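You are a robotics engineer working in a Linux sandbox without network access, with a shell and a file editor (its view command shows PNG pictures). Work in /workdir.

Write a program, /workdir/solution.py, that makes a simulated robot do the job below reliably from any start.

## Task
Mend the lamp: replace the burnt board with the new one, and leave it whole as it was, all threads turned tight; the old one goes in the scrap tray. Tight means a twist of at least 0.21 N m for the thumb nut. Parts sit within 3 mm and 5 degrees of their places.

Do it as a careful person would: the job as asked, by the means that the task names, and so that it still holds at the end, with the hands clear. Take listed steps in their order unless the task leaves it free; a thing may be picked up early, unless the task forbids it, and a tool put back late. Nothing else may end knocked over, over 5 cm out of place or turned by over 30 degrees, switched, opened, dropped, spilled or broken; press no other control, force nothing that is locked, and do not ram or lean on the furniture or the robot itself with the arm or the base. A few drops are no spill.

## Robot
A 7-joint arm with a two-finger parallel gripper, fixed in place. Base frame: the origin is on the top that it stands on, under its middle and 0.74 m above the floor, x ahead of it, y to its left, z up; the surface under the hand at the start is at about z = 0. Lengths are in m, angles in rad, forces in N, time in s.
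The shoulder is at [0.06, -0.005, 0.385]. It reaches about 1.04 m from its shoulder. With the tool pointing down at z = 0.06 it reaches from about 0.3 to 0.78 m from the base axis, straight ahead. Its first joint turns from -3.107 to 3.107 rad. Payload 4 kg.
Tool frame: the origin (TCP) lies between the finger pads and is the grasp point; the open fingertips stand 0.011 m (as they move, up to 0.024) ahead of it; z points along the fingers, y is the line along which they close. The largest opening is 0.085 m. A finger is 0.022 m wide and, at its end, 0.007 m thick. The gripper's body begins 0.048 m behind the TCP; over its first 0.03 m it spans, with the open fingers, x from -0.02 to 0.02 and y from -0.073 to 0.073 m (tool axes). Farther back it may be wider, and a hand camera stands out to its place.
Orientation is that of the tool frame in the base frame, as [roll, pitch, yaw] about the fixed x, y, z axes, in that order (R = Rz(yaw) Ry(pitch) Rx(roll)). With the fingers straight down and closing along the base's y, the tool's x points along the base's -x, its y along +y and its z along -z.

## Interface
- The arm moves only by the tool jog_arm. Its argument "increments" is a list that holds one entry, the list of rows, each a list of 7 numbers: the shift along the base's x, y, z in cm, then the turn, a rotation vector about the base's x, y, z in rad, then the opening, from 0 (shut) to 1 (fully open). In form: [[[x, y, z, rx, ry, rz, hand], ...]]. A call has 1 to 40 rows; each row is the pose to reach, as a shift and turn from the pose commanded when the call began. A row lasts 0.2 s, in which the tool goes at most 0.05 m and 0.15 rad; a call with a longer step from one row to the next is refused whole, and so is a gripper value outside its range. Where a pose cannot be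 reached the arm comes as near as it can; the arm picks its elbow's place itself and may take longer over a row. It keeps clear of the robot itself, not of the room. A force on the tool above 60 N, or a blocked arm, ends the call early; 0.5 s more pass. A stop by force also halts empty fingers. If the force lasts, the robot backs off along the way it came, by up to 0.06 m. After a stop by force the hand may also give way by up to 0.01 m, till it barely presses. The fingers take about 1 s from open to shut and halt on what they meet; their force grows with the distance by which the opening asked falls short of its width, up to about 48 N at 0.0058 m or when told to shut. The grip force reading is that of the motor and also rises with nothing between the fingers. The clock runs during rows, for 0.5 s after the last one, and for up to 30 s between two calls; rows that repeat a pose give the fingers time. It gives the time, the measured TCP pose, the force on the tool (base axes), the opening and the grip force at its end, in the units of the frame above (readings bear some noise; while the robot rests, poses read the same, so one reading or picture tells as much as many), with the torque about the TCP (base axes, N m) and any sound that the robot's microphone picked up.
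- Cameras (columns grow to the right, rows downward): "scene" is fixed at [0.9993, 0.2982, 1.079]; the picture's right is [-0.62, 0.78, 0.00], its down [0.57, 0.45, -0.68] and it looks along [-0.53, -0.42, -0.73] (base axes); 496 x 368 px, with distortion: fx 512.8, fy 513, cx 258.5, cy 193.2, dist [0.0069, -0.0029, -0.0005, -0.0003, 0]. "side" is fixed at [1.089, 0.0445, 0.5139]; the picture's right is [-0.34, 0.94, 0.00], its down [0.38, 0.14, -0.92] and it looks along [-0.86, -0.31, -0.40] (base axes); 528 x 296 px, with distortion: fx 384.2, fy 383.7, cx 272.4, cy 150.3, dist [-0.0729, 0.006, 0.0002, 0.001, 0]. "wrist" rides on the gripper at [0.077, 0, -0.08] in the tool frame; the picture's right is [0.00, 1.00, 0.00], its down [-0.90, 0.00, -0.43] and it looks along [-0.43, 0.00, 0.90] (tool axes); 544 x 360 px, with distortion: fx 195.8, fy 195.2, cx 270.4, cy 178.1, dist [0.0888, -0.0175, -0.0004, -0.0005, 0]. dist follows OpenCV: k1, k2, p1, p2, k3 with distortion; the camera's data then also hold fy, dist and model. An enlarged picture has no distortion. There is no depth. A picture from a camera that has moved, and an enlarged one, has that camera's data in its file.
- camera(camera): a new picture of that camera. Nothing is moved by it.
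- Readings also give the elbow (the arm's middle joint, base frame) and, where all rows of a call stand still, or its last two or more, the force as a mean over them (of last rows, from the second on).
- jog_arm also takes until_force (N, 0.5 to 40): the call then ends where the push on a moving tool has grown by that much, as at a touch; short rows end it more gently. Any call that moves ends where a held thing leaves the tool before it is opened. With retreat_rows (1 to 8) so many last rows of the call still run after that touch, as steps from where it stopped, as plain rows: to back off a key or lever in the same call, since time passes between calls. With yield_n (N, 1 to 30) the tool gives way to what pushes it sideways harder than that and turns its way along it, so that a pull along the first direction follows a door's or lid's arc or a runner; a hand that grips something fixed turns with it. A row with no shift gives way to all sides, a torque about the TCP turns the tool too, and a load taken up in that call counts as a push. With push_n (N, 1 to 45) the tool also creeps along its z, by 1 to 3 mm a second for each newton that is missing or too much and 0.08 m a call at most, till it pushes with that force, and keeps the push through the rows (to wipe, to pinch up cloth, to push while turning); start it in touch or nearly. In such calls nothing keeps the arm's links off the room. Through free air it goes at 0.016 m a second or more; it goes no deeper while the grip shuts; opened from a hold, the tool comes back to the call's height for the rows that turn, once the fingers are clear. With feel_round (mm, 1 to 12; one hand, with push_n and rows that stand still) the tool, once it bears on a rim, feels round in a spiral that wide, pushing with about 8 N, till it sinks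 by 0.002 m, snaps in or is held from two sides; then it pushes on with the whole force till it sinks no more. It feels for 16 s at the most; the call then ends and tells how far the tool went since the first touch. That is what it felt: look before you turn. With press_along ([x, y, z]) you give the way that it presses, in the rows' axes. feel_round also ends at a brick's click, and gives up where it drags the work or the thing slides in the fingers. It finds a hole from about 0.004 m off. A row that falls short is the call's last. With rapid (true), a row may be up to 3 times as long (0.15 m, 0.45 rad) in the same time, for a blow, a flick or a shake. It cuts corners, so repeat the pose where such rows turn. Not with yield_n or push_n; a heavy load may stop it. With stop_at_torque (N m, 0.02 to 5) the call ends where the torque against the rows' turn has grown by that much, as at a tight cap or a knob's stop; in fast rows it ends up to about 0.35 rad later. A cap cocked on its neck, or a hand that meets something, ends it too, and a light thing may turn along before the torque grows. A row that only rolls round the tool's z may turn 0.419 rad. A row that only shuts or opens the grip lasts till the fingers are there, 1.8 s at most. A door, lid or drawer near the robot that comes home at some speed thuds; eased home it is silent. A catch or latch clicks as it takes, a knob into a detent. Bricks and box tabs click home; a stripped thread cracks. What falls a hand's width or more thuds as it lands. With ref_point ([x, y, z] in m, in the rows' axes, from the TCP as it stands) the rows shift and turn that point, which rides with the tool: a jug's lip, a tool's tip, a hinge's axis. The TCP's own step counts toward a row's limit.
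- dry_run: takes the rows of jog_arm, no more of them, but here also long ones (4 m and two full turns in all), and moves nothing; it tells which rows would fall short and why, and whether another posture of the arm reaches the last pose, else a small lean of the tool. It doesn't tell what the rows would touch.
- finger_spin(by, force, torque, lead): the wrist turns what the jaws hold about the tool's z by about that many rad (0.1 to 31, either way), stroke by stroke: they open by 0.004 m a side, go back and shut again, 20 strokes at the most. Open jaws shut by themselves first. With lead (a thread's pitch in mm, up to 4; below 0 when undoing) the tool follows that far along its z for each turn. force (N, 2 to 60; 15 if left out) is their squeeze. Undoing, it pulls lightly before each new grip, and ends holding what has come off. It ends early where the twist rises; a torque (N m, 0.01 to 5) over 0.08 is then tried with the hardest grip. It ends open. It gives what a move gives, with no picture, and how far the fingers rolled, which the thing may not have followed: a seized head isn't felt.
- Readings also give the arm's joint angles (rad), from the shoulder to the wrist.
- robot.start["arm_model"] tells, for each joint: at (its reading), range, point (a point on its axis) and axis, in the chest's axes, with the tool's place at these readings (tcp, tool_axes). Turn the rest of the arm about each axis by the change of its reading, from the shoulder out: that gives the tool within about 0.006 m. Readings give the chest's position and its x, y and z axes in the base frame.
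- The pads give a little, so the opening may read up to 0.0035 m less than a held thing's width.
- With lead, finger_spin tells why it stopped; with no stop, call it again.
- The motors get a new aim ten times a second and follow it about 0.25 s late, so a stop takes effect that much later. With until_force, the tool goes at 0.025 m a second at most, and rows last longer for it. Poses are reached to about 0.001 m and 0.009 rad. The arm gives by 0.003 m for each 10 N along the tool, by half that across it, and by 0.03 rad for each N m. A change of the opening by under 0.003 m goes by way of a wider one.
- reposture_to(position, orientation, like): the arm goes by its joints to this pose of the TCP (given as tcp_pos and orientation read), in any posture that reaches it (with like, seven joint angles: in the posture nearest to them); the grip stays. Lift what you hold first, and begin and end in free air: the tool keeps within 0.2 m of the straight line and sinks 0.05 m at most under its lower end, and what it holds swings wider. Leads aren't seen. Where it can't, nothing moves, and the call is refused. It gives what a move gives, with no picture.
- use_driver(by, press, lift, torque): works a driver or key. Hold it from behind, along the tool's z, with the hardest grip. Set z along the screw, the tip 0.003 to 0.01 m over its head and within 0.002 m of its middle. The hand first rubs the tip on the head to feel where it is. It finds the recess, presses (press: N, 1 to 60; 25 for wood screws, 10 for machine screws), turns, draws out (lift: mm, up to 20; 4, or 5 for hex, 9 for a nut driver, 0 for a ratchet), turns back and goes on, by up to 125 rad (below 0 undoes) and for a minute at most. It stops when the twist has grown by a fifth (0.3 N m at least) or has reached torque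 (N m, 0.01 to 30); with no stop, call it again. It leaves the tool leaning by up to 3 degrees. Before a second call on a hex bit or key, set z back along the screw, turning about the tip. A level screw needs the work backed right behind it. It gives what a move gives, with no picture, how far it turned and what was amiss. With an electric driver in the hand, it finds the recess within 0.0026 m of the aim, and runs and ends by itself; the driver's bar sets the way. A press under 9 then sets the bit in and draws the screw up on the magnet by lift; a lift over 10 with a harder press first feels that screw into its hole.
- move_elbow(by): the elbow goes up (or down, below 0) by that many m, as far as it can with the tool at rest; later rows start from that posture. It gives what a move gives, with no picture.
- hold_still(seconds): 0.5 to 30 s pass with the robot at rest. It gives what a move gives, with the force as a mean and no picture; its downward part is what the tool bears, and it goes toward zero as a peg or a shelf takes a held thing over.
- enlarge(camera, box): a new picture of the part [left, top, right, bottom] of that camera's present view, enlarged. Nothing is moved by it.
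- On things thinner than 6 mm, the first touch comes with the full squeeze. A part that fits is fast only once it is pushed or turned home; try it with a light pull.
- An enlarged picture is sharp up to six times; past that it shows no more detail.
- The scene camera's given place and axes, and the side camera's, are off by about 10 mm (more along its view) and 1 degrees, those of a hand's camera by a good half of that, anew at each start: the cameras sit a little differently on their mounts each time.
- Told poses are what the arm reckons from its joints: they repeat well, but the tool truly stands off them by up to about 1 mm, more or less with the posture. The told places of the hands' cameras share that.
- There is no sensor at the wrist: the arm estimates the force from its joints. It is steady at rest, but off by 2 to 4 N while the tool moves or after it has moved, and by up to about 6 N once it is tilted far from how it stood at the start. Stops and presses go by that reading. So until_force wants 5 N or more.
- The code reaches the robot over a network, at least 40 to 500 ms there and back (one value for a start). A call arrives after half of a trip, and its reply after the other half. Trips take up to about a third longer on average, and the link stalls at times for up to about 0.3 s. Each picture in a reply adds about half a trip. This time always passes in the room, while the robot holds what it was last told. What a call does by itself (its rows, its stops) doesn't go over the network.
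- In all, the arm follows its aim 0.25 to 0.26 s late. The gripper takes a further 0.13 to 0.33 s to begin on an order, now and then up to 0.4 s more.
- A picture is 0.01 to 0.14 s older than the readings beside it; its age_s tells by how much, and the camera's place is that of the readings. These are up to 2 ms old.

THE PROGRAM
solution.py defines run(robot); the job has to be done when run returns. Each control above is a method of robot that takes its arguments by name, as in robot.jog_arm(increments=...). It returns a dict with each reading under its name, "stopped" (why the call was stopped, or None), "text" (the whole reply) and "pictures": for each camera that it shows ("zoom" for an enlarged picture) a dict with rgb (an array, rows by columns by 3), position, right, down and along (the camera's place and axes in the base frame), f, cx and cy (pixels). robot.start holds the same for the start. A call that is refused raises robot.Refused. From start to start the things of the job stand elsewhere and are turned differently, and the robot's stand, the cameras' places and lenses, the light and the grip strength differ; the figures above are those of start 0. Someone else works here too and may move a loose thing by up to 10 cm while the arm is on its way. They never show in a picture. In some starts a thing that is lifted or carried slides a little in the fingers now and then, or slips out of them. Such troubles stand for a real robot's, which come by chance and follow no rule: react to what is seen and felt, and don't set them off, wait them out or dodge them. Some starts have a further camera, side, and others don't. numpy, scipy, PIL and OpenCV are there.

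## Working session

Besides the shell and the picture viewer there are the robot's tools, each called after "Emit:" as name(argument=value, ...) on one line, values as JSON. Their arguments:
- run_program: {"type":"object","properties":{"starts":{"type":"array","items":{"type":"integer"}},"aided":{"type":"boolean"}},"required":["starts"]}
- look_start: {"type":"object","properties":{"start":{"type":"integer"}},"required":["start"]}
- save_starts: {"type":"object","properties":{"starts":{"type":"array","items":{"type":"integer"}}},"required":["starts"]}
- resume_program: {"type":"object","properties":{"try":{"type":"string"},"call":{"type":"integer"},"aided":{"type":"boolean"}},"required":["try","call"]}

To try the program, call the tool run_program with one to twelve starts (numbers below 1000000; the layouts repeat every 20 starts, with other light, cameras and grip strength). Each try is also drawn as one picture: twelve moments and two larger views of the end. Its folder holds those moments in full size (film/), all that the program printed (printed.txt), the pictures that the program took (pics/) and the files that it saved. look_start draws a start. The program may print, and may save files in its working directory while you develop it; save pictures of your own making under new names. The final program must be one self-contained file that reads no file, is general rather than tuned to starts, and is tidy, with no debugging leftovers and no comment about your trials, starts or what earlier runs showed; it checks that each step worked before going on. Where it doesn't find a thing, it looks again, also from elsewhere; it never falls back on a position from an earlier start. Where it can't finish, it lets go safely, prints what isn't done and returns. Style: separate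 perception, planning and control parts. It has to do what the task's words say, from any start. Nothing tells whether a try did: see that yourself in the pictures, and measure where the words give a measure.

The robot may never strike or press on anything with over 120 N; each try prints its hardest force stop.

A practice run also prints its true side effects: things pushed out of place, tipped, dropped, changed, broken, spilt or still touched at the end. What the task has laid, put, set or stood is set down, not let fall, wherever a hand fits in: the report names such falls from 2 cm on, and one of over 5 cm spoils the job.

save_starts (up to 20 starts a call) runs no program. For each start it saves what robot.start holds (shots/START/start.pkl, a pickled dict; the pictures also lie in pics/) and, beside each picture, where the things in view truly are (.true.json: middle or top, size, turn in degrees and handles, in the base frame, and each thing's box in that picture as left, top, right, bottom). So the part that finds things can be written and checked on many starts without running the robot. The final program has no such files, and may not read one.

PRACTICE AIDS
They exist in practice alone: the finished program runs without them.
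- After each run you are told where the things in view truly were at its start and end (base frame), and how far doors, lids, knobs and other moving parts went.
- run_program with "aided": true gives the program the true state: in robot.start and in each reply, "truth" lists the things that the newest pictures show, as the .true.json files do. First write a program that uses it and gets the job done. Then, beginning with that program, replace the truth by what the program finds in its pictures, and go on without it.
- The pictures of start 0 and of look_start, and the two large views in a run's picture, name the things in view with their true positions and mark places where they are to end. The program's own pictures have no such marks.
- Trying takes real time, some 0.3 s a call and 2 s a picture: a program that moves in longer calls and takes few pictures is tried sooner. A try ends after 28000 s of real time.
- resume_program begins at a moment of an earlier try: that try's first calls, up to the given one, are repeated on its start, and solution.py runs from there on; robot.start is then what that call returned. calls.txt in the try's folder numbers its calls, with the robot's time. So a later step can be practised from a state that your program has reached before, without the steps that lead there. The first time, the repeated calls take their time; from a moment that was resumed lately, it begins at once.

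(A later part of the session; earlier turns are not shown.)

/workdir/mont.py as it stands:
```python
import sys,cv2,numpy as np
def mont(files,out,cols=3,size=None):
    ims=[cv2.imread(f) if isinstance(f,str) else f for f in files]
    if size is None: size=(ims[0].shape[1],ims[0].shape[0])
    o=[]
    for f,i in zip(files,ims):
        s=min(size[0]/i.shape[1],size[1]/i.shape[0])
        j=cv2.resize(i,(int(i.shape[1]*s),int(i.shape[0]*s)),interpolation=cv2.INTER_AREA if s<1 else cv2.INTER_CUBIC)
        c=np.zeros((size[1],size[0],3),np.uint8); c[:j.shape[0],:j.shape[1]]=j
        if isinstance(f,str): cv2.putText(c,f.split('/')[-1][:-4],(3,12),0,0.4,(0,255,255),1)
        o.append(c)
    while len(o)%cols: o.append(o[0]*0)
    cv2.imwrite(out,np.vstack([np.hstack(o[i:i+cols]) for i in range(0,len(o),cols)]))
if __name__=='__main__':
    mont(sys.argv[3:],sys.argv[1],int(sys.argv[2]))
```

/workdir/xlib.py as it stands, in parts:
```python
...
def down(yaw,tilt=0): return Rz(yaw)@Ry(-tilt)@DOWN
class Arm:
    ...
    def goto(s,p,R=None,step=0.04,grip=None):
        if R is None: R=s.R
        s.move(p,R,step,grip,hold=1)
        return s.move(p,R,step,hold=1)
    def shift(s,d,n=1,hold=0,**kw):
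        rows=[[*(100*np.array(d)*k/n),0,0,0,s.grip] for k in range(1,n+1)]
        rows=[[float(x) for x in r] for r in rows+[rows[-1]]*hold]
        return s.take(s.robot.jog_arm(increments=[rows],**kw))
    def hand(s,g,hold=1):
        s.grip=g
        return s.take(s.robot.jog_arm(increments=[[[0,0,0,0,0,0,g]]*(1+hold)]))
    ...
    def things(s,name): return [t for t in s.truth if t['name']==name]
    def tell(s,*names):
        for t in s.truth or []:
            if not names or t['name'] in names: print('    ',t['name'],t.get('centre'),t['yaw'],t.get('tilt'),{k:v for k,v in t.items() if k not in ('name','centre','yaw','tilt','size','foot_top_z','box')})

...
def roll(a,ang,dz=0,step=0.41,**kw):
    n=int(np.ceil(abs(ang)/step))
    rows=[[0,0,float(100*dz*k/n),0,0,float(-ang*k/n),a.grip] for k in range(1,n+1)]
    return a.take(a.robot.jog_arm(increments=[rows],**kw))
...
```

View /workdir/runs/009_start0/film.png

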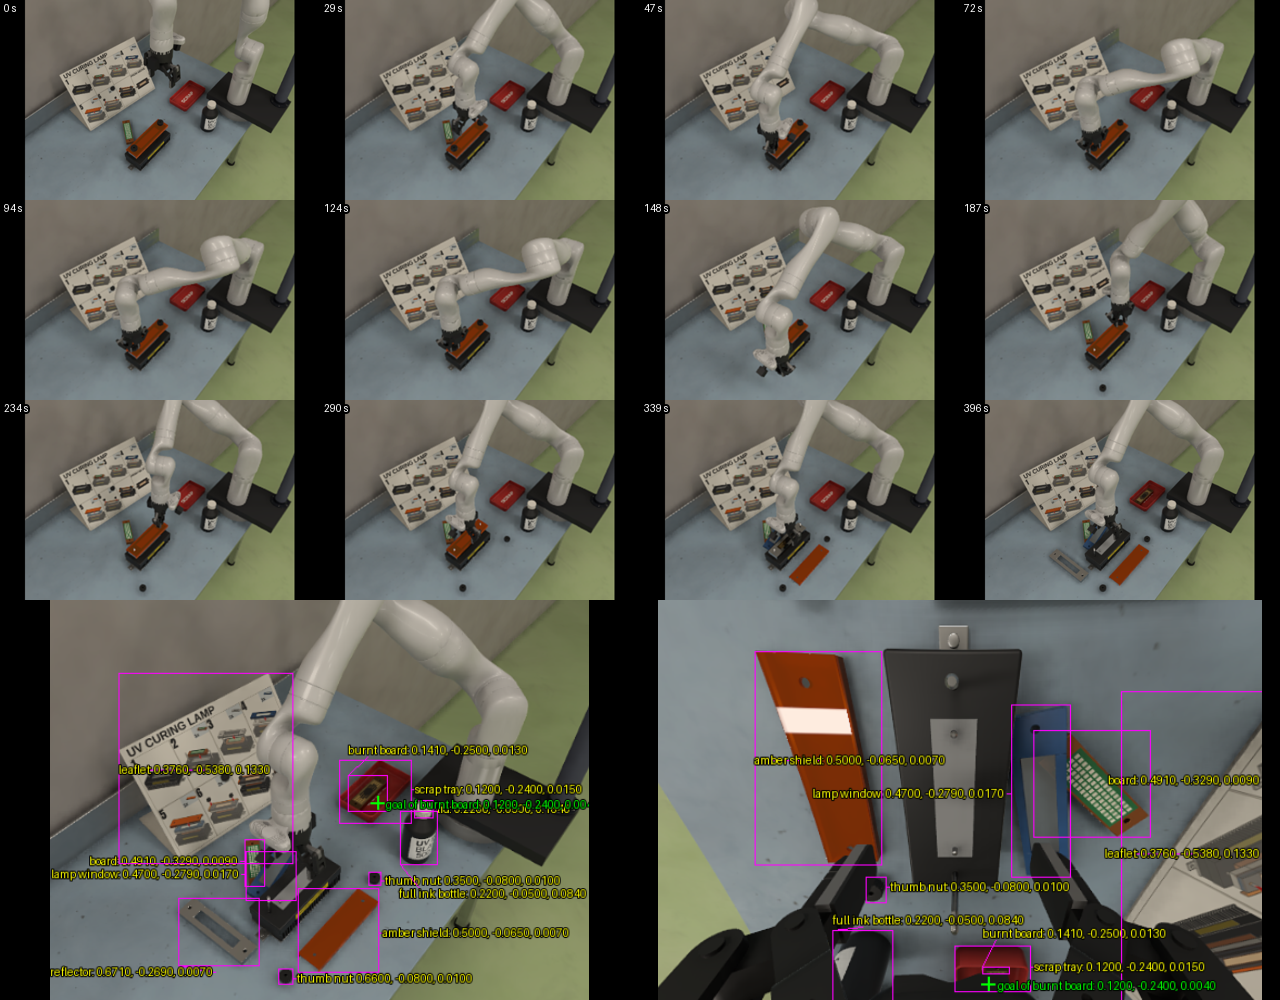

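```bash
cd /workdir; ls runs/009_start0/pics/*.png | sed 's/.*\///' | tr '\n' ' '; sed -n '158,200p' runs/009_start0/calls.txt | tr '\n' ';'; python3 mont.py tmp/m.png 4 $(ls runs/009_start0/pics/*.png | tail -47 | head -20)
```

```text
000_scene.png 000_side.png 000_wrist.png 005_wrist.png 009_wrist.png 012_wrist.png 016_wrist.png 020_wrist.png 087_wrist.png 088_zoom.png 092_wrist.png 097_wrist.png 099_wrist.png 102_wrist.png 159_wrist.png 160_zoom.png 163_wrist.png 169_wrist.png 171_wrist.png 173_wrist.png 176_wrist.png 177_zoom.png 180_wrist.png 183_wrist.png 185_wrist.png 186_zoom.png 189_wrist.png 194_wrist.png 196_wrist.png 199_wrist.png 202_wrist.png 203_zoom.png 206_wrist.png 208_wrist.png 210_wrist.png 211_zoom.png 215_wrist.png 220_wrist.png 222_wrist.png 224_wrist.png 227_wrist.png 228_zoom.png 232_wrist.png 234_wrist.png 236_wrist.png 237_zoom.png 240_wrist.png 245_wrist.png 248_wrist.png 250_wrist.png 253_wrist.png 254_zoom.png 257_wrist.png 259_wrist.png 261_wrist.png 262_zoom.png 266_wrist.png 271_wrist.png 273_wrist.png 275_wrist.png 278_wrist.png 279_zoom.png 280_scene.png 281_side.png 284_wrist.png 285_zoom.png 286_zoom.png 287_zoom.png 158 300.8 s jog_arm;159 302.3 s jog_arm;160 302.4 s camera;161 303.6 s jog_arm;162 303.8 s camera;163 305.3 s jog_arm;164 305.4 s camera;165 307.4 s jog_arm;166 308.5 s jog_arm;167 308.7 s camera;168 308.9 s enlarge;169 310.5 s jog_arm;170 311.6 s jog_arm;171 311.9 s camera;172 313.9 s jog_arm;173 314.2 s camera;174 316.9 s jog_arm;175 317.1 s camera;176 317.4 s enlarge;177 319.7 s jog_arm;178 321.8 s jog_arm;179 322.0 s camera;180 323.9 s jog_arm;181 325.0 s jog_arm;182 326.5 s jog_arm;183 328.4 s jog_arm;184 328.6 s camera;185 329.8 s jog_arm;186 329.9 s camera;187 331.3 s jog_arm;188 331.5 s camera;189 335.1 s jog_arm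;190 336.1 s jog_arm;191 336.4 s camera;192 336.6 s enlarge;193 338.1 s jog_arm;194 339.2 s jog_arm;195 339.4 s camera;196 341.5 s jog_arm;197 341.6 s camera;198 344.9 s jog_arm;199 345.1 s camera;200 345.3 s enlarge;
```

View /workdir/tmp/m.png

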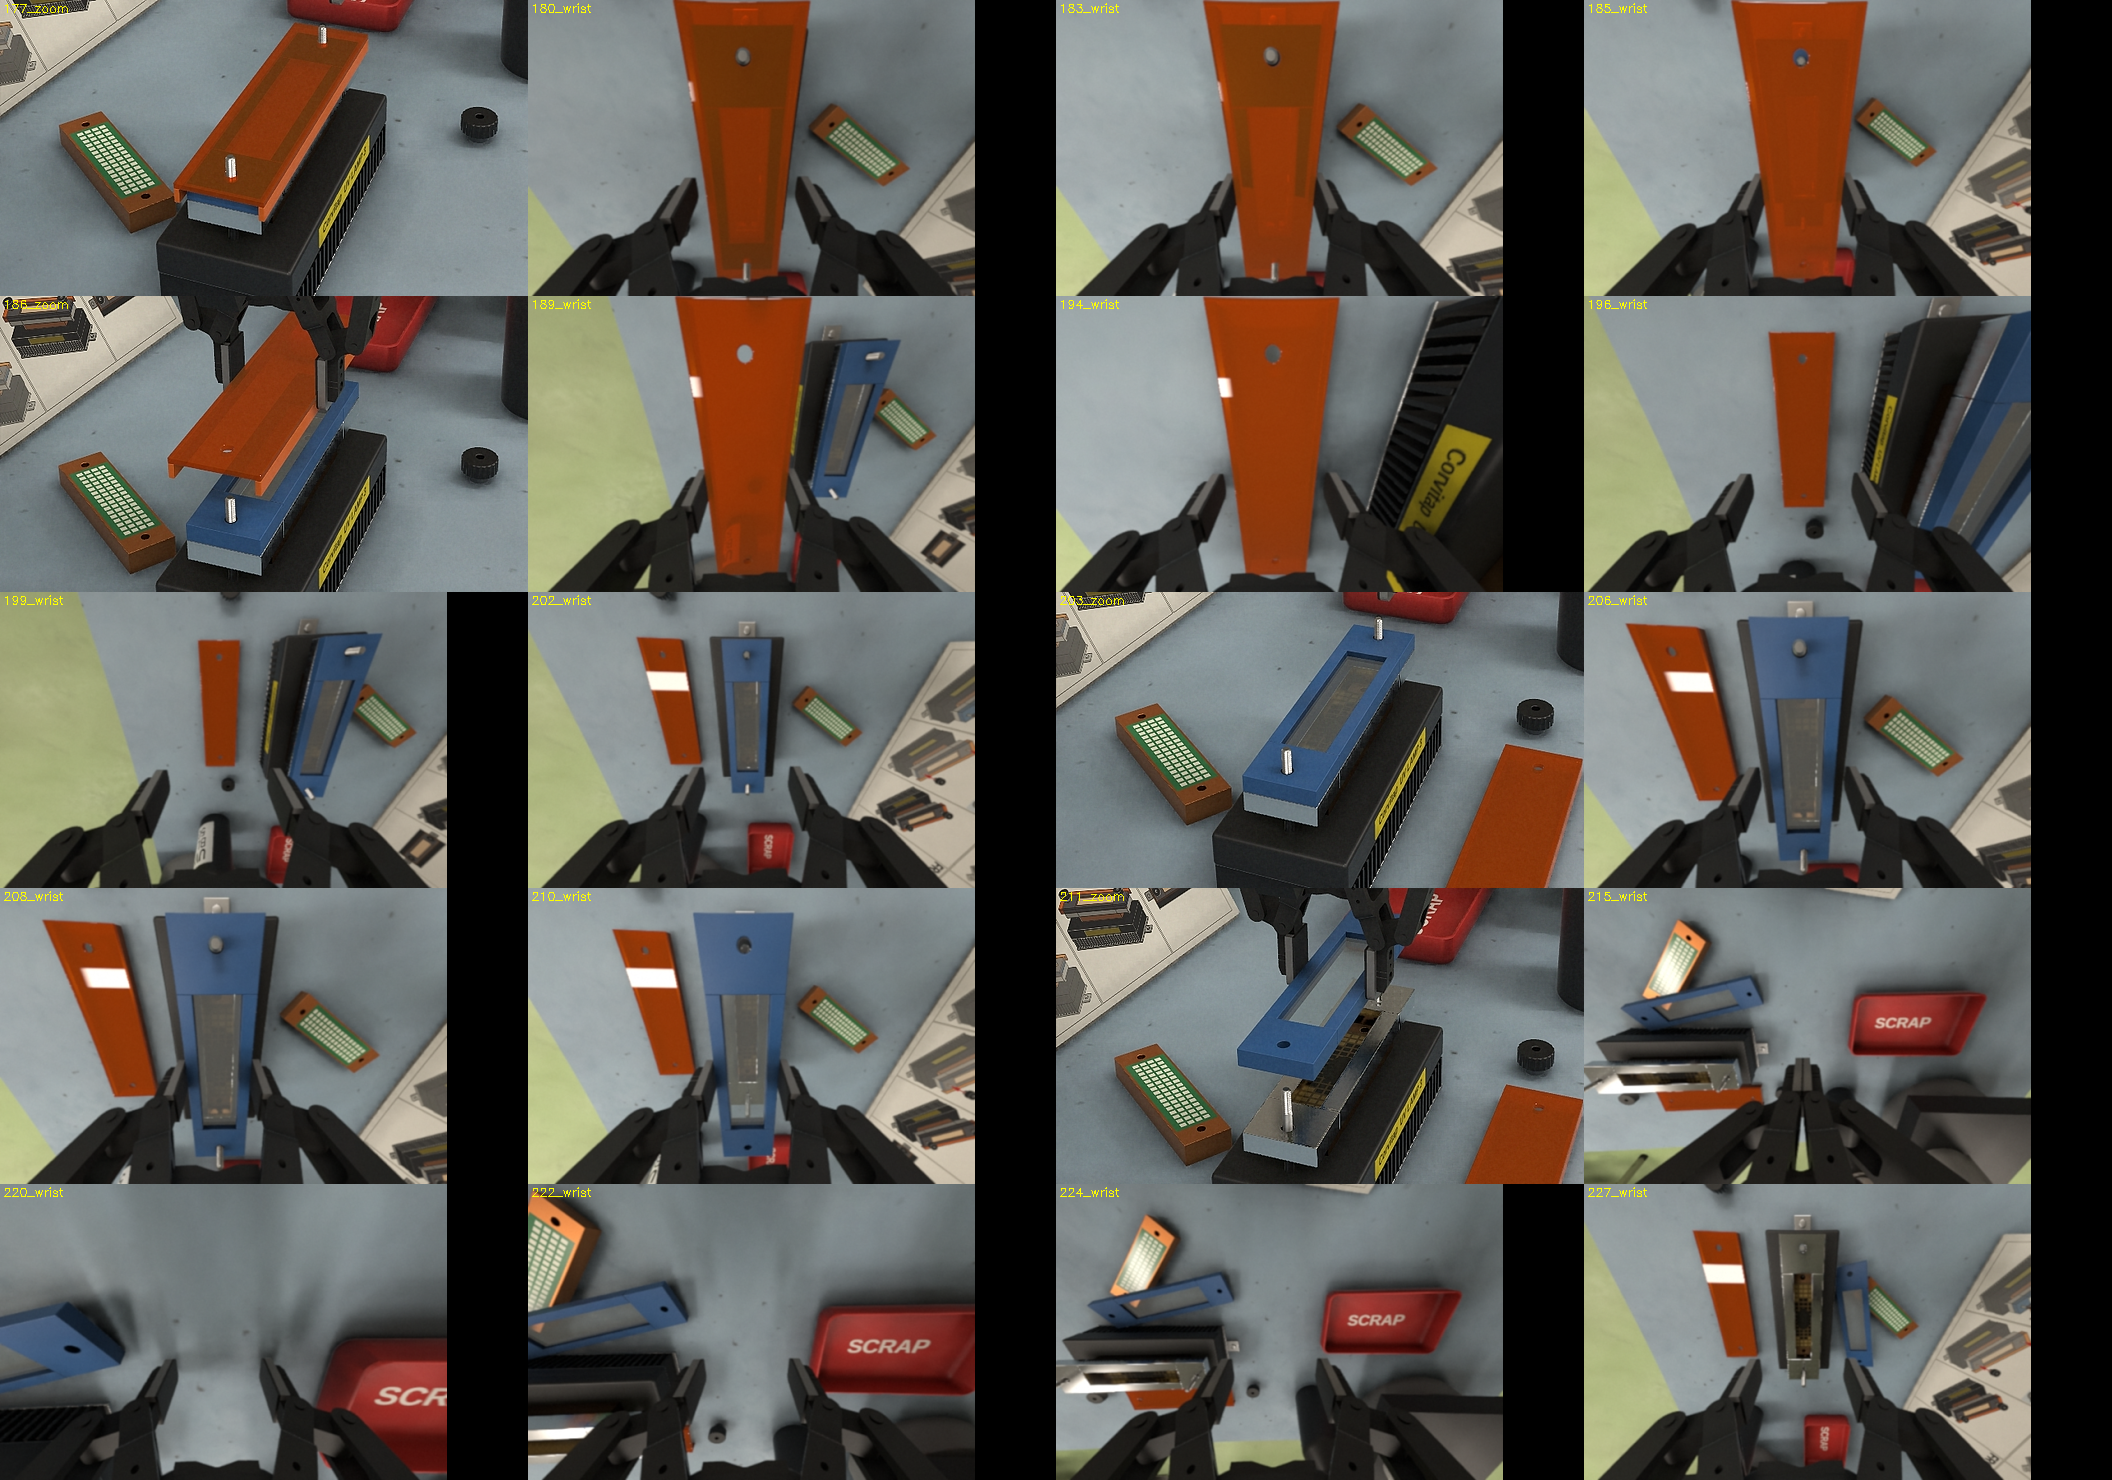

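```bash
cd /workdir; P=runs/009_start0/pics; python3 mont.py tmp/m.png 3 $P/{234_wrist,237_zoom,240_wrist,248_wrist,250_wrist,254_zoom,259_wrist,261_wrist,275_wrist,285_zoom,286_zoom,287_zoom}.png
```

```text
(no output)
```

View /workdir/tmp/m.png

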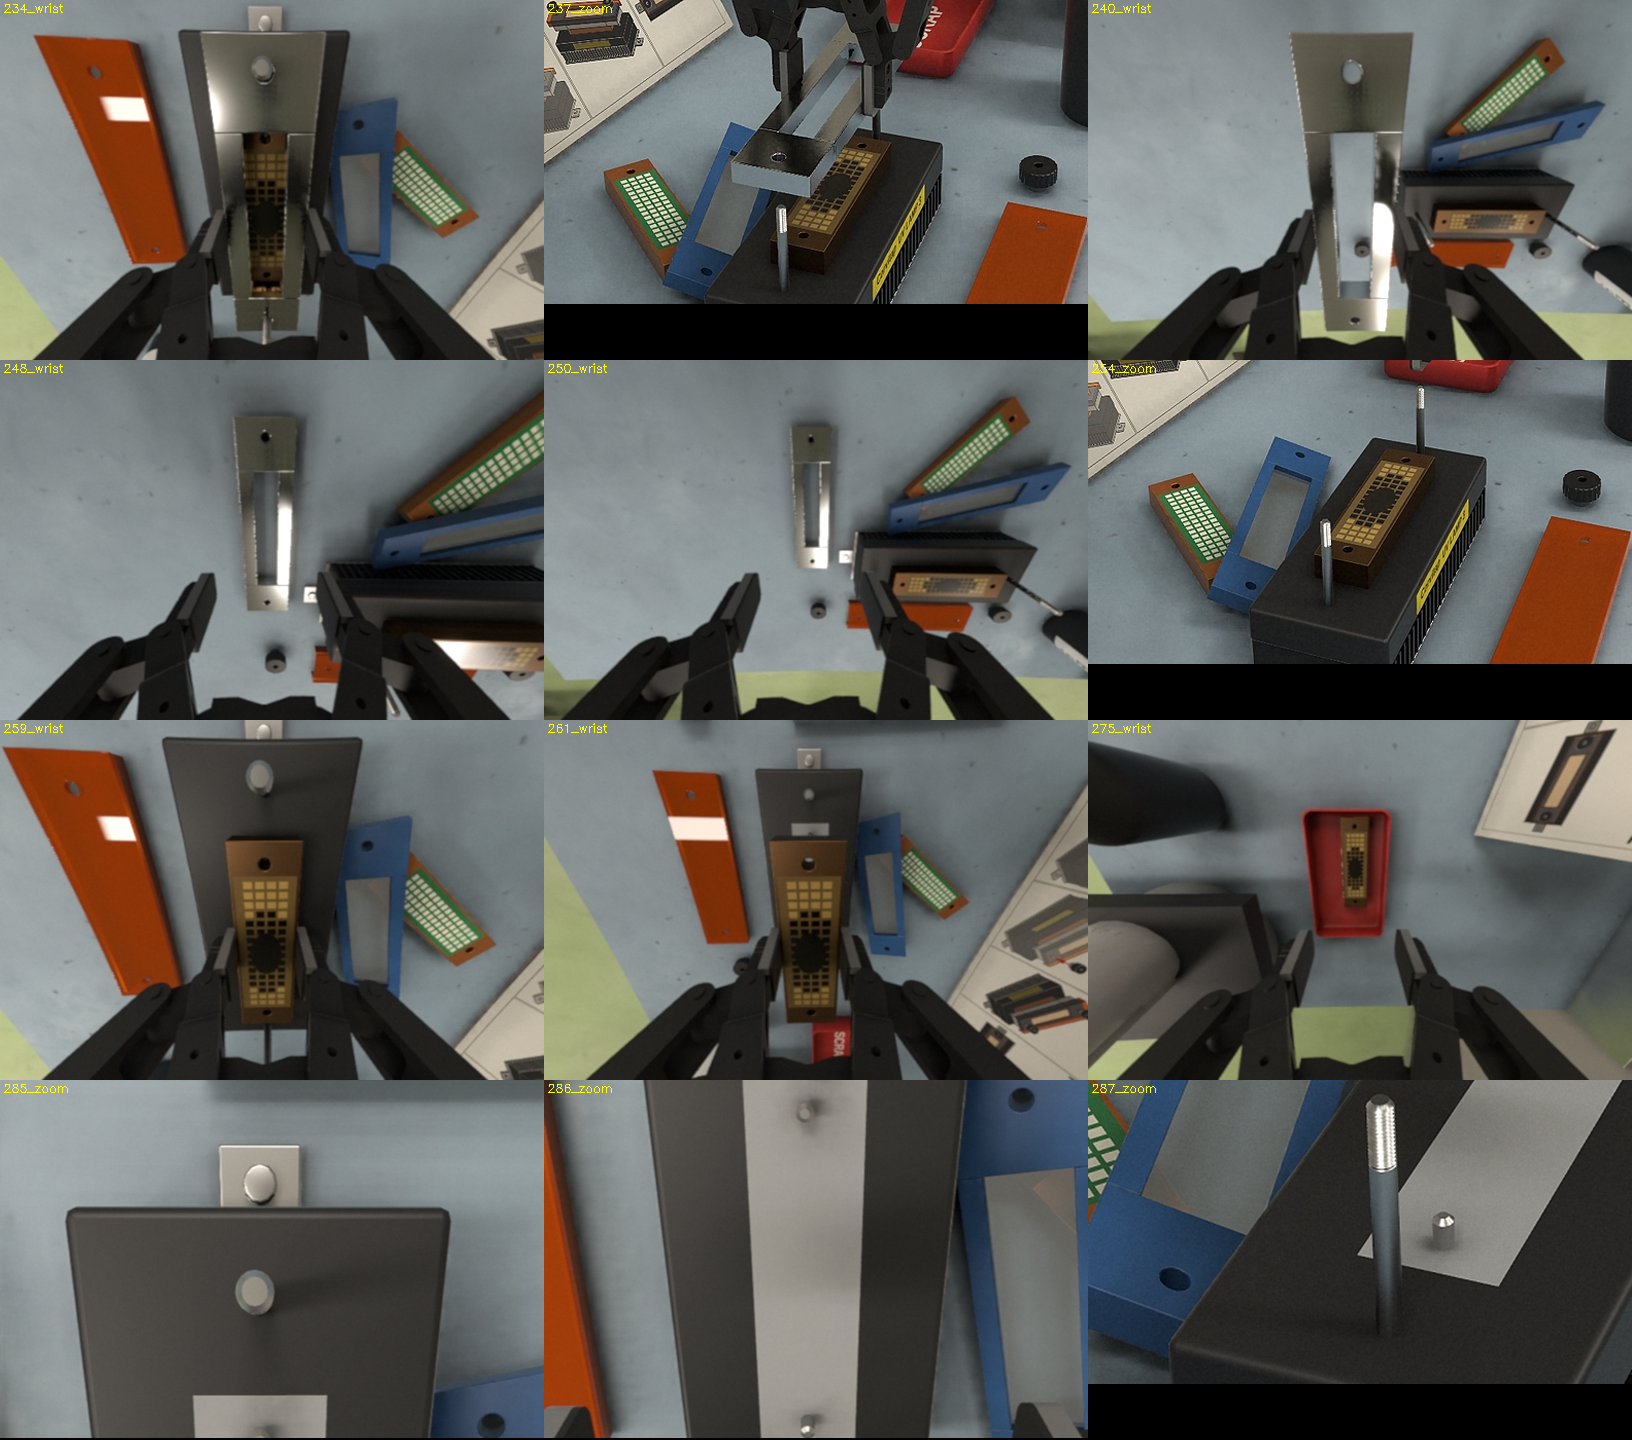

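```bash
cd /workdir; ls . runs
sed -n '200,250p' runs/009_start0/calls.txt | tr '\n' ';'; cat runs/009_start0/pics/234_wrist.json; echo; cat runs/009_start0/pics/285_zoom.json
```

```text
.:
__pycache__
mont.py
pics
runs
shots
solution.py
start0
tmp
xlib.py

runs:
002_start0
003_start0
004_start0
005_start0
006_start0
007_start0
008_start0
009_start0
200 345.3 s enlarge;201 348.8 s jog_arm;202 349.9 s jog_arm;203 350.1 s camera;204 352.1 s jog_arm;205 353.1 s jog_arm;206 354.7 s jog_arm;207 356.1 s jog_arm;208 356.3 s camera;209 357.6 s jog_arm;210 357.8 s camera;211 359.1 s jog_arm;212 359.3 s camera;213 362.9 s jog_arm;214 363.9 s jog_arm;215 364.1 s camera;216 364.3 s enlarge;217 365.9 s jog_arm;218 366.9 s jog_arm;219 367.1 s camera;220 368.9 s jog_arm;221 369.1 s camera;222 373.2 s jog_arm;223 373.4 s camera;224 373.6 s enlarge;225 376.6 s jog_arm;226 377.6 s jog_arm;227 377.8 s camera;228 379.9 s jog_arm;229 381.0 s jog_arm;230 382.2 s jog_arm;231 383.6 s jog_arm;232 383.8 s camera;233 385.3 s jog_arm;234 385.5 s camera;235 387.0 s jog_arm;236 387.2 s camera;237 390.1 s jog_arm;238 391.2 s jog_arm;239 391.4 s camera;240 391.6 s enlarge;241 391.9 s camera;242 392.2 s camera;243 393.6 s jog_arm;244 394.7 s jog_arm;245 394.9 s camera;246 395.1 s enlarge;247 395.4 s enlarge;248 395.6 s enlarge;{"position": [0.5781, -0.187, 0.1757], "right": [0.0009, -1.0, -0.0024], "down": [-0.9031, -0.0019, 0.4295], "along": [-0.4295, 0.0018, -0.9031], "f": 195.8, "cx": 270.4, "cy": 178.1, "fy": 195.2, "dist": [0.0888, -0.0175, -0.0004, -0.0005, 0], "model": "radial", "age_s": 0.015}
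{"position": [0.5777, -0.1869, 0.2188], "right": [0.002, -1.0, -0.0023], "down": [-0.903, -0.0029, 0.4295], "along": [-0.4296, 0.0011, -0.903], "f": 628.1, "cx": 273.0, "cy": 541.9, "age_s": 0.025}
```

```bash
cd /workdir; sed -n '56,70p' runs/009_start0/calls.txt | tr '\n' ';'
cat >> xlib.py <<'EOF'
def brief(a,tag):
    r=a.r; print(tag,'t',r['t'],'p',r['tcp_pos'],'F',r['force'],'M',r['moment'],'w',r['gripper_width'],(r['stopped'] or '')[:70],[l[:200] for l in r['text'].split('\n') if 'sound' in l or 'heard' in l or 'felt' in l or 'since' in l])
EOF
cat > solution.py <<'EOF'
import sys,time; sys.path.insert(0,'/workdir')
from xlib import *
PI=np.pi
def run(robot):
    a=Arm(robot); a.grip=0
    c=np.array([0.5006,-0.187])
    for name,top,z in [('reflector',0.145,0.097),('burnt board',0.095,0.082)]:
        for dx,dy,dyaw in [(0,0,0),(1,0,0),(2,0,0),(3,0,0),(0,1,0),(0,2,0),(0,3,0),(0,0,0.02)]:
            a.goto([c[0]+dx*1e-3,c[1]+dy*1e-3,top],down(PI+dyaw))
            a.shift([0,0,z-top-0.006],int((top-z)/0.005)+1,until_force=7); brief(a,f'{name} {dx} {dy} {dyaw}'); a.tell(name)
            a.shift([0,0,top-a.p[2]],3)
        if name=='reflector':
            a.goto([0.5,-0.187,0.16],down(PI)); a.goto([0.67,-0.27,0.16],down(PI/2)); a.goto([0.67,-0.27,0.03]); a.shift([0,0,-0.014],4,until_force=5); a.hand(0.76,0); a.shift([0,0,0.15],4)
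            a.goto([0.5,-0.187,0.17],down(PI),grip=0.62); a.goto([0.5,-0.187,0.082],down(PI)); a.hand(0,0); c=a.p[:2].copy(); a.shift([0,0,0.015],2)
EOF
```

```text
56 124.5 s jog_arm;57 128.2 s jog_arm;58 129.4 s jog_arm;59 130.3 s jog_arm;60 131.5 s jog_arm;61 135.2 s jog_arm;62 136.9 s jog_arm;63 140.5 s jog_arm;64 141.8 s jog_arm;65 142.8 s jog_arm;66 143.0 s camera;67 143.3 s enlarge;68 147.2 s jog_arm;69 148.3 s jog_arm;70 148.5 s camera;
```

Emit:
resume_program(try="009_start0", call=198, aided=true)

```text
start 0: the program ran to its end; ended at 451 s after 79 calls; force stops 0; side effects: uv burnt is still touched; picture: runs/010_start0/film.png
truly, at the start (base frame, m): board middle [0.49, -0.325, 0.009], turned 53.0 degrees; reflector middle [0.5, -0.187, 0.08], turned -180.0 degrees; lamp window middle [0.5, -0.187, 0.093], turned -180.0 degrees; amber shield middle [0.5, -0.187, 0.096], turned -180.0 degrees; thumb nut middle [0.585, -0.187, 0.113], turned -180.0 degrees; thumb nut middle [0.415, -0.187, 0.113], turned -180.0 degrees; burnt board middle [0.5, -0.187, 0.064], turned -180.0 degrees; scrap top [0.12, -0.24, 0.004], turned -180.0 degrees; lid middle [0.22, -0.05, 0.164], turned 173.0 degrees; full ink bottle middle [0.22, -0.05, 0.084], turned 173.0 degrees
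truly, at the end (base frame, m): board middle [0.491, -0.329, 0.009], turned 49.0 degrees; reflector middle [0.671, -0.27, 0.007], turned 90.0 degrees; lamp window middle [0.47, -0.279, 0.017], turned -166.0 degrees; amber shield middle [0.5, -0.065, 0.007], turned 180.0 degrees; thumb nut middle [0.66, -0.08, 0.01], turned 84.0 degrees; thumb nut middle [0.35, -0.08, 0.01], turned 76.0 degrees; burnt board middle [0.5, -0.188, 0.078], turned -179.0 degrees; scrap top [0.12, -0.24, 0.004], turned -180.0 degrees; full ink bottle middle [0.22, -0.05, 0.084], turned 173.0 degrees; lid middle [0.22, -0.05, 0.164], turned 173.0 degrees; leaflet middle [0.376, -0.538, 0.133], turned 172.0 degrees; scrap tray middle [0.12, -0.24, 0.015], turned -180.0 degrees
0 t 376.2 p [0.501, -0.1845, 0.1392] F [-0.6, 1.4, -3.5] M [-0.35, -0.08, -0.03] w 0.048 stopped in row 3: the force on the tool changed by as much as was aske []
     reflector [0.5, -0.185, 0.122] -180.0 0 {}
reflector 0 3 0 t 380.9 p [0.5005, -0.1847, 0.1393] F [-1.7, 1.3, -3.4] M [-0.22, -0.11, -0.06] w 0.048 stopped in row 3: the force on the tool changed by as much as was aske []
     reflector [0.5, -0.185, 0.122] 180.0 0 {}
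reflector 0 0 0.02 t 385.8 p [0.5003, -0.1881, 0.139] F [-1.1, 1.6, -3.8] M [-0.4, -0.05, -0.11] w 0.048 stopped in row 3: the force on the tool changed by as much as was aske []
     reflector [0.5, -0.188, 0.122] -179.0 3 {}
burnt board 0 0 0 t 414.6 p [0.4999, -0.1872, 0.0819] F [-1.8, -0.9, -0.6] M [0.25, -0.39, -0.04] w 0.036 stopped in row 3: the force on the tool changed by as much as was aske []
     burnt board [0.499, -0.187, 0.064] -180.0 0 {}
burnt board 1 0 0 t 419.6 p [0.5006, -0.1873, 0.082] F [0.3, 0.7, -2.5] M [-0.08, 0.06, -0.09] w 0.036 stopped in row 3: the force on the tool changed by as much as was aske []
     burnt board [0.5, -0.187, 0.064] -180.0 0 {}
burnt board 2 0 0 t 424.7 p [0.5013, -0.1875, 0.0819] F [-0.7, 0.8, 0.3] M [-0.03, 0.08, -0.02] w 0.036 stopped in row 3: the force on the tool changed by as much as was aske []
     burnt board [0.501, -0.187, 0.064] -180.0 0 {}
burnt board 3 0 0 t 429.5 p [0.5031, -0.1877, 0.0897] F [-1.7, 0.8, 0.1] M [-0.04, -0.18, -0.08] w 0.036 stopped in row 3: the force on the tool changed by as much as was aske []
     burnt board [0.503, -0.188, 0.072] -180.0 0 {}
burnt board 0 1 0 t 434.7 p [0.5009, -0.1865, 0.0819] F [-0.2, 0.2, -0.3] M [-0.05, -0.21, -0.06] w 0.036 stopped in row 3: the force on the tool changed by as much as was aske []
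     burnt board [0.5, -0.187, 0.064] -180.0 0 {}
burnt board 0 2 0 t 439.8 p [0.5, -0.1862, 0.0819] F [0.2, 1.3, -1.3] M [-0.3, -0.17, 0.09] w 0.036 stopped in row 3: the force on the tool changed by as much as was aske []
     burnt board [0.499, -0.186, 0.064] 180.0 0 {}
burnt board 0 3 0 t 444.8 p [0.4998, -0.1835, 0.0898] F [-1.1, 2.2, -2.2] M [-0.29, -0.27, 0.01] w 0.036 stopped in row 3: the force on the tool changed by as much as was aske []
     burnt board [0.499, -0.183, 0.072] -180.0 0 {}
burnt board 0 0 0.02 t 449.7 p [0.5, -0.1868, 0.0819] F [-0.4, 1.3, 0.1] M [-0.14, -0.17, -0.13] w 0.036 stopped in row 3: the force on the tool changed by as much as was aske []
     burnt board [0.499, -0.187, 0.064] -179.0 0 {}
```

```bash
cd /workdir; head -10 runs/010_start0/printed.txt | cut -c1-150
cat > solution.py <<'EOF'
import sys,time; sys.path.insert(0,'/workdir')
from xlib import *
PI=np.pi
def run(robot):
    a=Arm(robot); a.grip=0
    c=np.array([0.5852,-0.187])
    a.goto([*c,0.15],down(PI))
    for dx,dy in [(0,0),(1,0),(2,0),(3,0),(0,1),(0,2),(0,3),(0,0)]:
        a.goto([c[0]+dx*1e-3,c[1]+dy*1e-3,0.146],down(PI))
        a.shift([0,0,-0.018],6,until_force=7); brief(a,f'nut {dx} {dy}'); a.tell('thumb nut')
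        a.shift([0,0,0.146-a.p[2]],3,until_force=8); brief(a,'   up')
    a.goto([*c,0.146],down(PI+1.9))
    a.shift([0,0,-0.018],6,until_force=7); brief(a,f'nut')
    for i in range(14):
        roll(a,3.8,-0.0006,step=0.3,stop_at_torque=0.2); brief(a,'turned %d'%i); a.tell('thumb nut')
        if a.r['stopped']: break
        a.hand(0.43,0)
        roll(a,-3.8); a.hand(0,0)
    for k in range(30):
        roll(a,0.05); brief(a,' small'); print(a.r['orientation'], [t['yaw'] for t in a.things('thumb nut')])
EOF
```

```text
reflector 0 0 0 t 350.1 p [0.5012, -0.1874, 0.0973] F [-1.4, 1.3, -3.6] M [-0.2, -0.18, -0.03] w 0.048 stopped in row 10: the force on the tool change
     reflector [0.501, -0.188, 0.08] -180.0 0 {}
reflector 1 0 0 t 355.0 p [0.5026, -0.1875, 0.139] F [-2.1, 1.0, -1.7] M [-0.11, -0.26, -0.09] w 0.048 stopped in row 3: the force on the tool changed
     reflector [0.502, -0.187, 0.122] 180.0 0 {}
reflector 2 0 0 t 359.8 p [0.5027, -0.1877, 0.1393] F [-2.9, 0.8, -2.1] M [-0.12, -0.39, -0.05] w 0.048 stopped in row 3: the force on the tool change
     reflector [0.502, -0.188, 0.122] 180.0 0 {}
reflector 3 0 0 t 364.8 p [0.5049, -0.1863, 0.1392] F [-1.5, 3.2, -2.5] M [-0.38, -0.19, -0.14] w 0.048 stopped in row 3: the force on the tool change
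     reflector [0.504, -0.186, 0.122] 180.0 0 {}
reflector 0 1 0 t 371.4 p [0.5, -0.1862, 0.0972] F [-1.3, 0.7, -3.9] M [-0.25, -0.14, 0.03] w 0.048 stopped in row 10: the force on the tool changed b
     reflector [0.5, -0.186, 0.08] -180.0 0 {}
```

Emit:
resume_program(try="009_start0", call=64, aided=true)

```text
start 0: the program ran to its end; ended at 321 s after 104 calls; force stops 0; side effects: uv nut0 is still touched; picture: runs/011_start0/film.png
truly, at the start (base frame, m): board middle [0.49, -0.325, 0.009], turned 53.0 degrees; reflector middle [0.5, -0.187, 0.08], turned -180.0 degrees; lamp window middle [0.5, -0.187, 0.093], turned -180.0 degrees; amber shield middle [0.5, -0.187, 0.096], turned -180.0 degrees; thumb nut middle [0.585, -0.187, 0.113], turned -180.0 degrees; thumb nut middle [0.415, -0.187, 0.113], turned -180.0 degrees; burnt board middle [0.5, -0.187, 0.064], turned -180.0 degrees; scrap top [0.12, -0.24, 0.004], turned -180.0 degrees; lid middle [0.22, -0.05, 0.164], turned 173.0 degrees; full ink bottle middle [0.22, -0.05, 0.084], turned 173.0 degrees
truly, at the end (base frame, m): board middle [0.49, -0.325, 0.009], turned 53.0 degrees; reflector middle [0.5, -0.187, 0.08], turned -180.0 degrees; lamp window middle [0.5, -0.187, 0.093], turned -180.0 degrees; amber shield middle [0.5, -0.187, 0.096], turned -180.0 degrees; thumb nut middle [0.585, -0.187, 0.113], turned 171.0 degrees; thumb nut middle [0.415, -0.187, 0.113], turned -180.0 degrees; burnt board middle [0.5, -0.187, 0.064], turned -180.0 degrees; scrap top [0.12, -0.24, 0.004], turned -180.0 degrees; lid middle [0.22, -0.05, 0.164], turned 173.0 degrees; full ink bottle middle [0.22, -0.05, 0.084], turned 173.0 degrees; leaflet middle [0.376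, -0.538, 0.133], turned 172.0 degrees
.979] [171.0, -180.0]
 small t 306.0 p [0.5856, -0.1859, 0.1305] F [-0.9, 0.1, 1.2] M [-0.22, -0.28, 0.56] w 0.0272  []
[-3.138, 0.002, -2.03] [171.0, -180.0]
 small t 307.1 p [0.5859, -0.1854, 0.1305] F [0.5, 1.4, 0.4] M [-0.18, -0.22, 0.56] w 0.0272  []
[-3.138, 0.002, -2.075] [171.0, -180.0]
 small t 308.0 p [0.5856, -0.1861, 0.1304] F [0.4, 1.4, 0.7] M [-0.03, -0.37, 0.49] w 0.0276  []
[-3.138, 0.004, -2.131] [171.0, -180.0]
 small t 308.9 p [0.5855, -0.1863, 0.1304] F [1.5, -0.2, 0.7] M [-0.12, -0.15, 0.36] w 0.0276  []
[-3.138, 0.004, -2.178] [171.0, -180.0]
 small t 309.8 p [0.5852, -0.1867, 0.1306] F [2.1, -0.1, -0.3] M [-0.07, -0.03, 0.27] w 0.028  []
[-3.137, 0.004, -2.233] [171.0, -180.0]
 small t 310.6 p [0.585, -0.1868, 0.1306] F [3.0, -0.7, -0.6] M [0.03, 0.12, 0.26] w 0.028  []
[-3.135, 0.003, -2.281] [171.0, -180.0]
 small t 311.6 p [0.5855, -0.1863, 0.1307] F [2.7, -1.4, 0.8] M [-0.07, 0.04, 0.28] w 0.0276  []
[-3.136, 0.003, -2.333] [171.0, -180.0]
 small t 312.6 p [0.5857, -0.1862, 0.1307] F [2.0, -1.9, -0.1] M [0.06, -0.02, 0.09] w 0.0276  []
[-3.136, 0.003, -2.388] [171.0, -180.0]
 small t 313.5 p [0.5857, -0.1862, 0.1307] F [0.8, -1.9, -0.4] M [0.11, -0.25, 0.15] w 0.0272  []
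[-3.137, 0.004, -2.436] [171.0, -180.0]
 small t 314.3 p [0.5858, -0.1864, 0.1305] F [1.3, -1.6, -1.3] M [-0.01, -0.2, 0.21] w 0.0272  []
[-3.136, 0.006, -2.483] [171.0, -180.0]
 small t 315.2 p [0.5858, -0.1865, 0.1305] F [1.8, -1.9, -1.7] M [-0.04, -0.07, 0.31] w 0.0268  []
[-3.138, 0.005, -2.531] [171.0, -180.0]
 small t 316.1 p [0.5861, -0.1863, 0.1305] F [3.3, -1.7, -1.8] M [-0.05, -0.17, 0.63] w 0.0272  []
[-3.137, 0.005, -2.571] [171.0, -180.0]
 small t 317.0 p [0.5856, -0.1867, 0.1305] F [2.5, -2.6, -1.7] M [0.14, 0.06, 0.47] w 0.0276  []
[-3.137, 0.007, -2.628] [171.0, -180.0]
 small t 317.9 p [0.5851, -0.1867, 0.1304] F [2.2, -1.7, -1.5] M [0.03, 0.01, 0.36] w 0.0276  []
[-3.136, 0.007, -2.679] [171.0, -180.0]
 small t 318.8 p [0.5849, -0.1868, 0.1303] F [1.9, -1.7, -1.7] M [0.01, -0.07, 0.44] w 0.0276  []
[-3.137, 0.007, -2.73] [171.0, -180.0]
 small t 319.6 p [0.5854, -0.1866, 0.1303] F [2.0, -1.2, -1.7] M [-0.16, -0.05, 0.35] w 0.028  []
[-3.135, 0.007, -2.782] [171.0, -180.0]
 small t 320.5 p [0.585, -0.1868, 0.1302] F [0.9, -1.2, -1.2] M [-0.11, -0.15, 0.26] w 0.0276  []
[-3.138, 0.005, -2.833] [171.0, -180.0]
 small t 321.4 p [0.5852, -0.1867, 0.1302] F [-0.2, -1.4, -1.8] M [-0.08, -0.22, 0.19] w 0.0276  []
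[-3.136, 0.005, -2.884] [171.0, -180.0]
```

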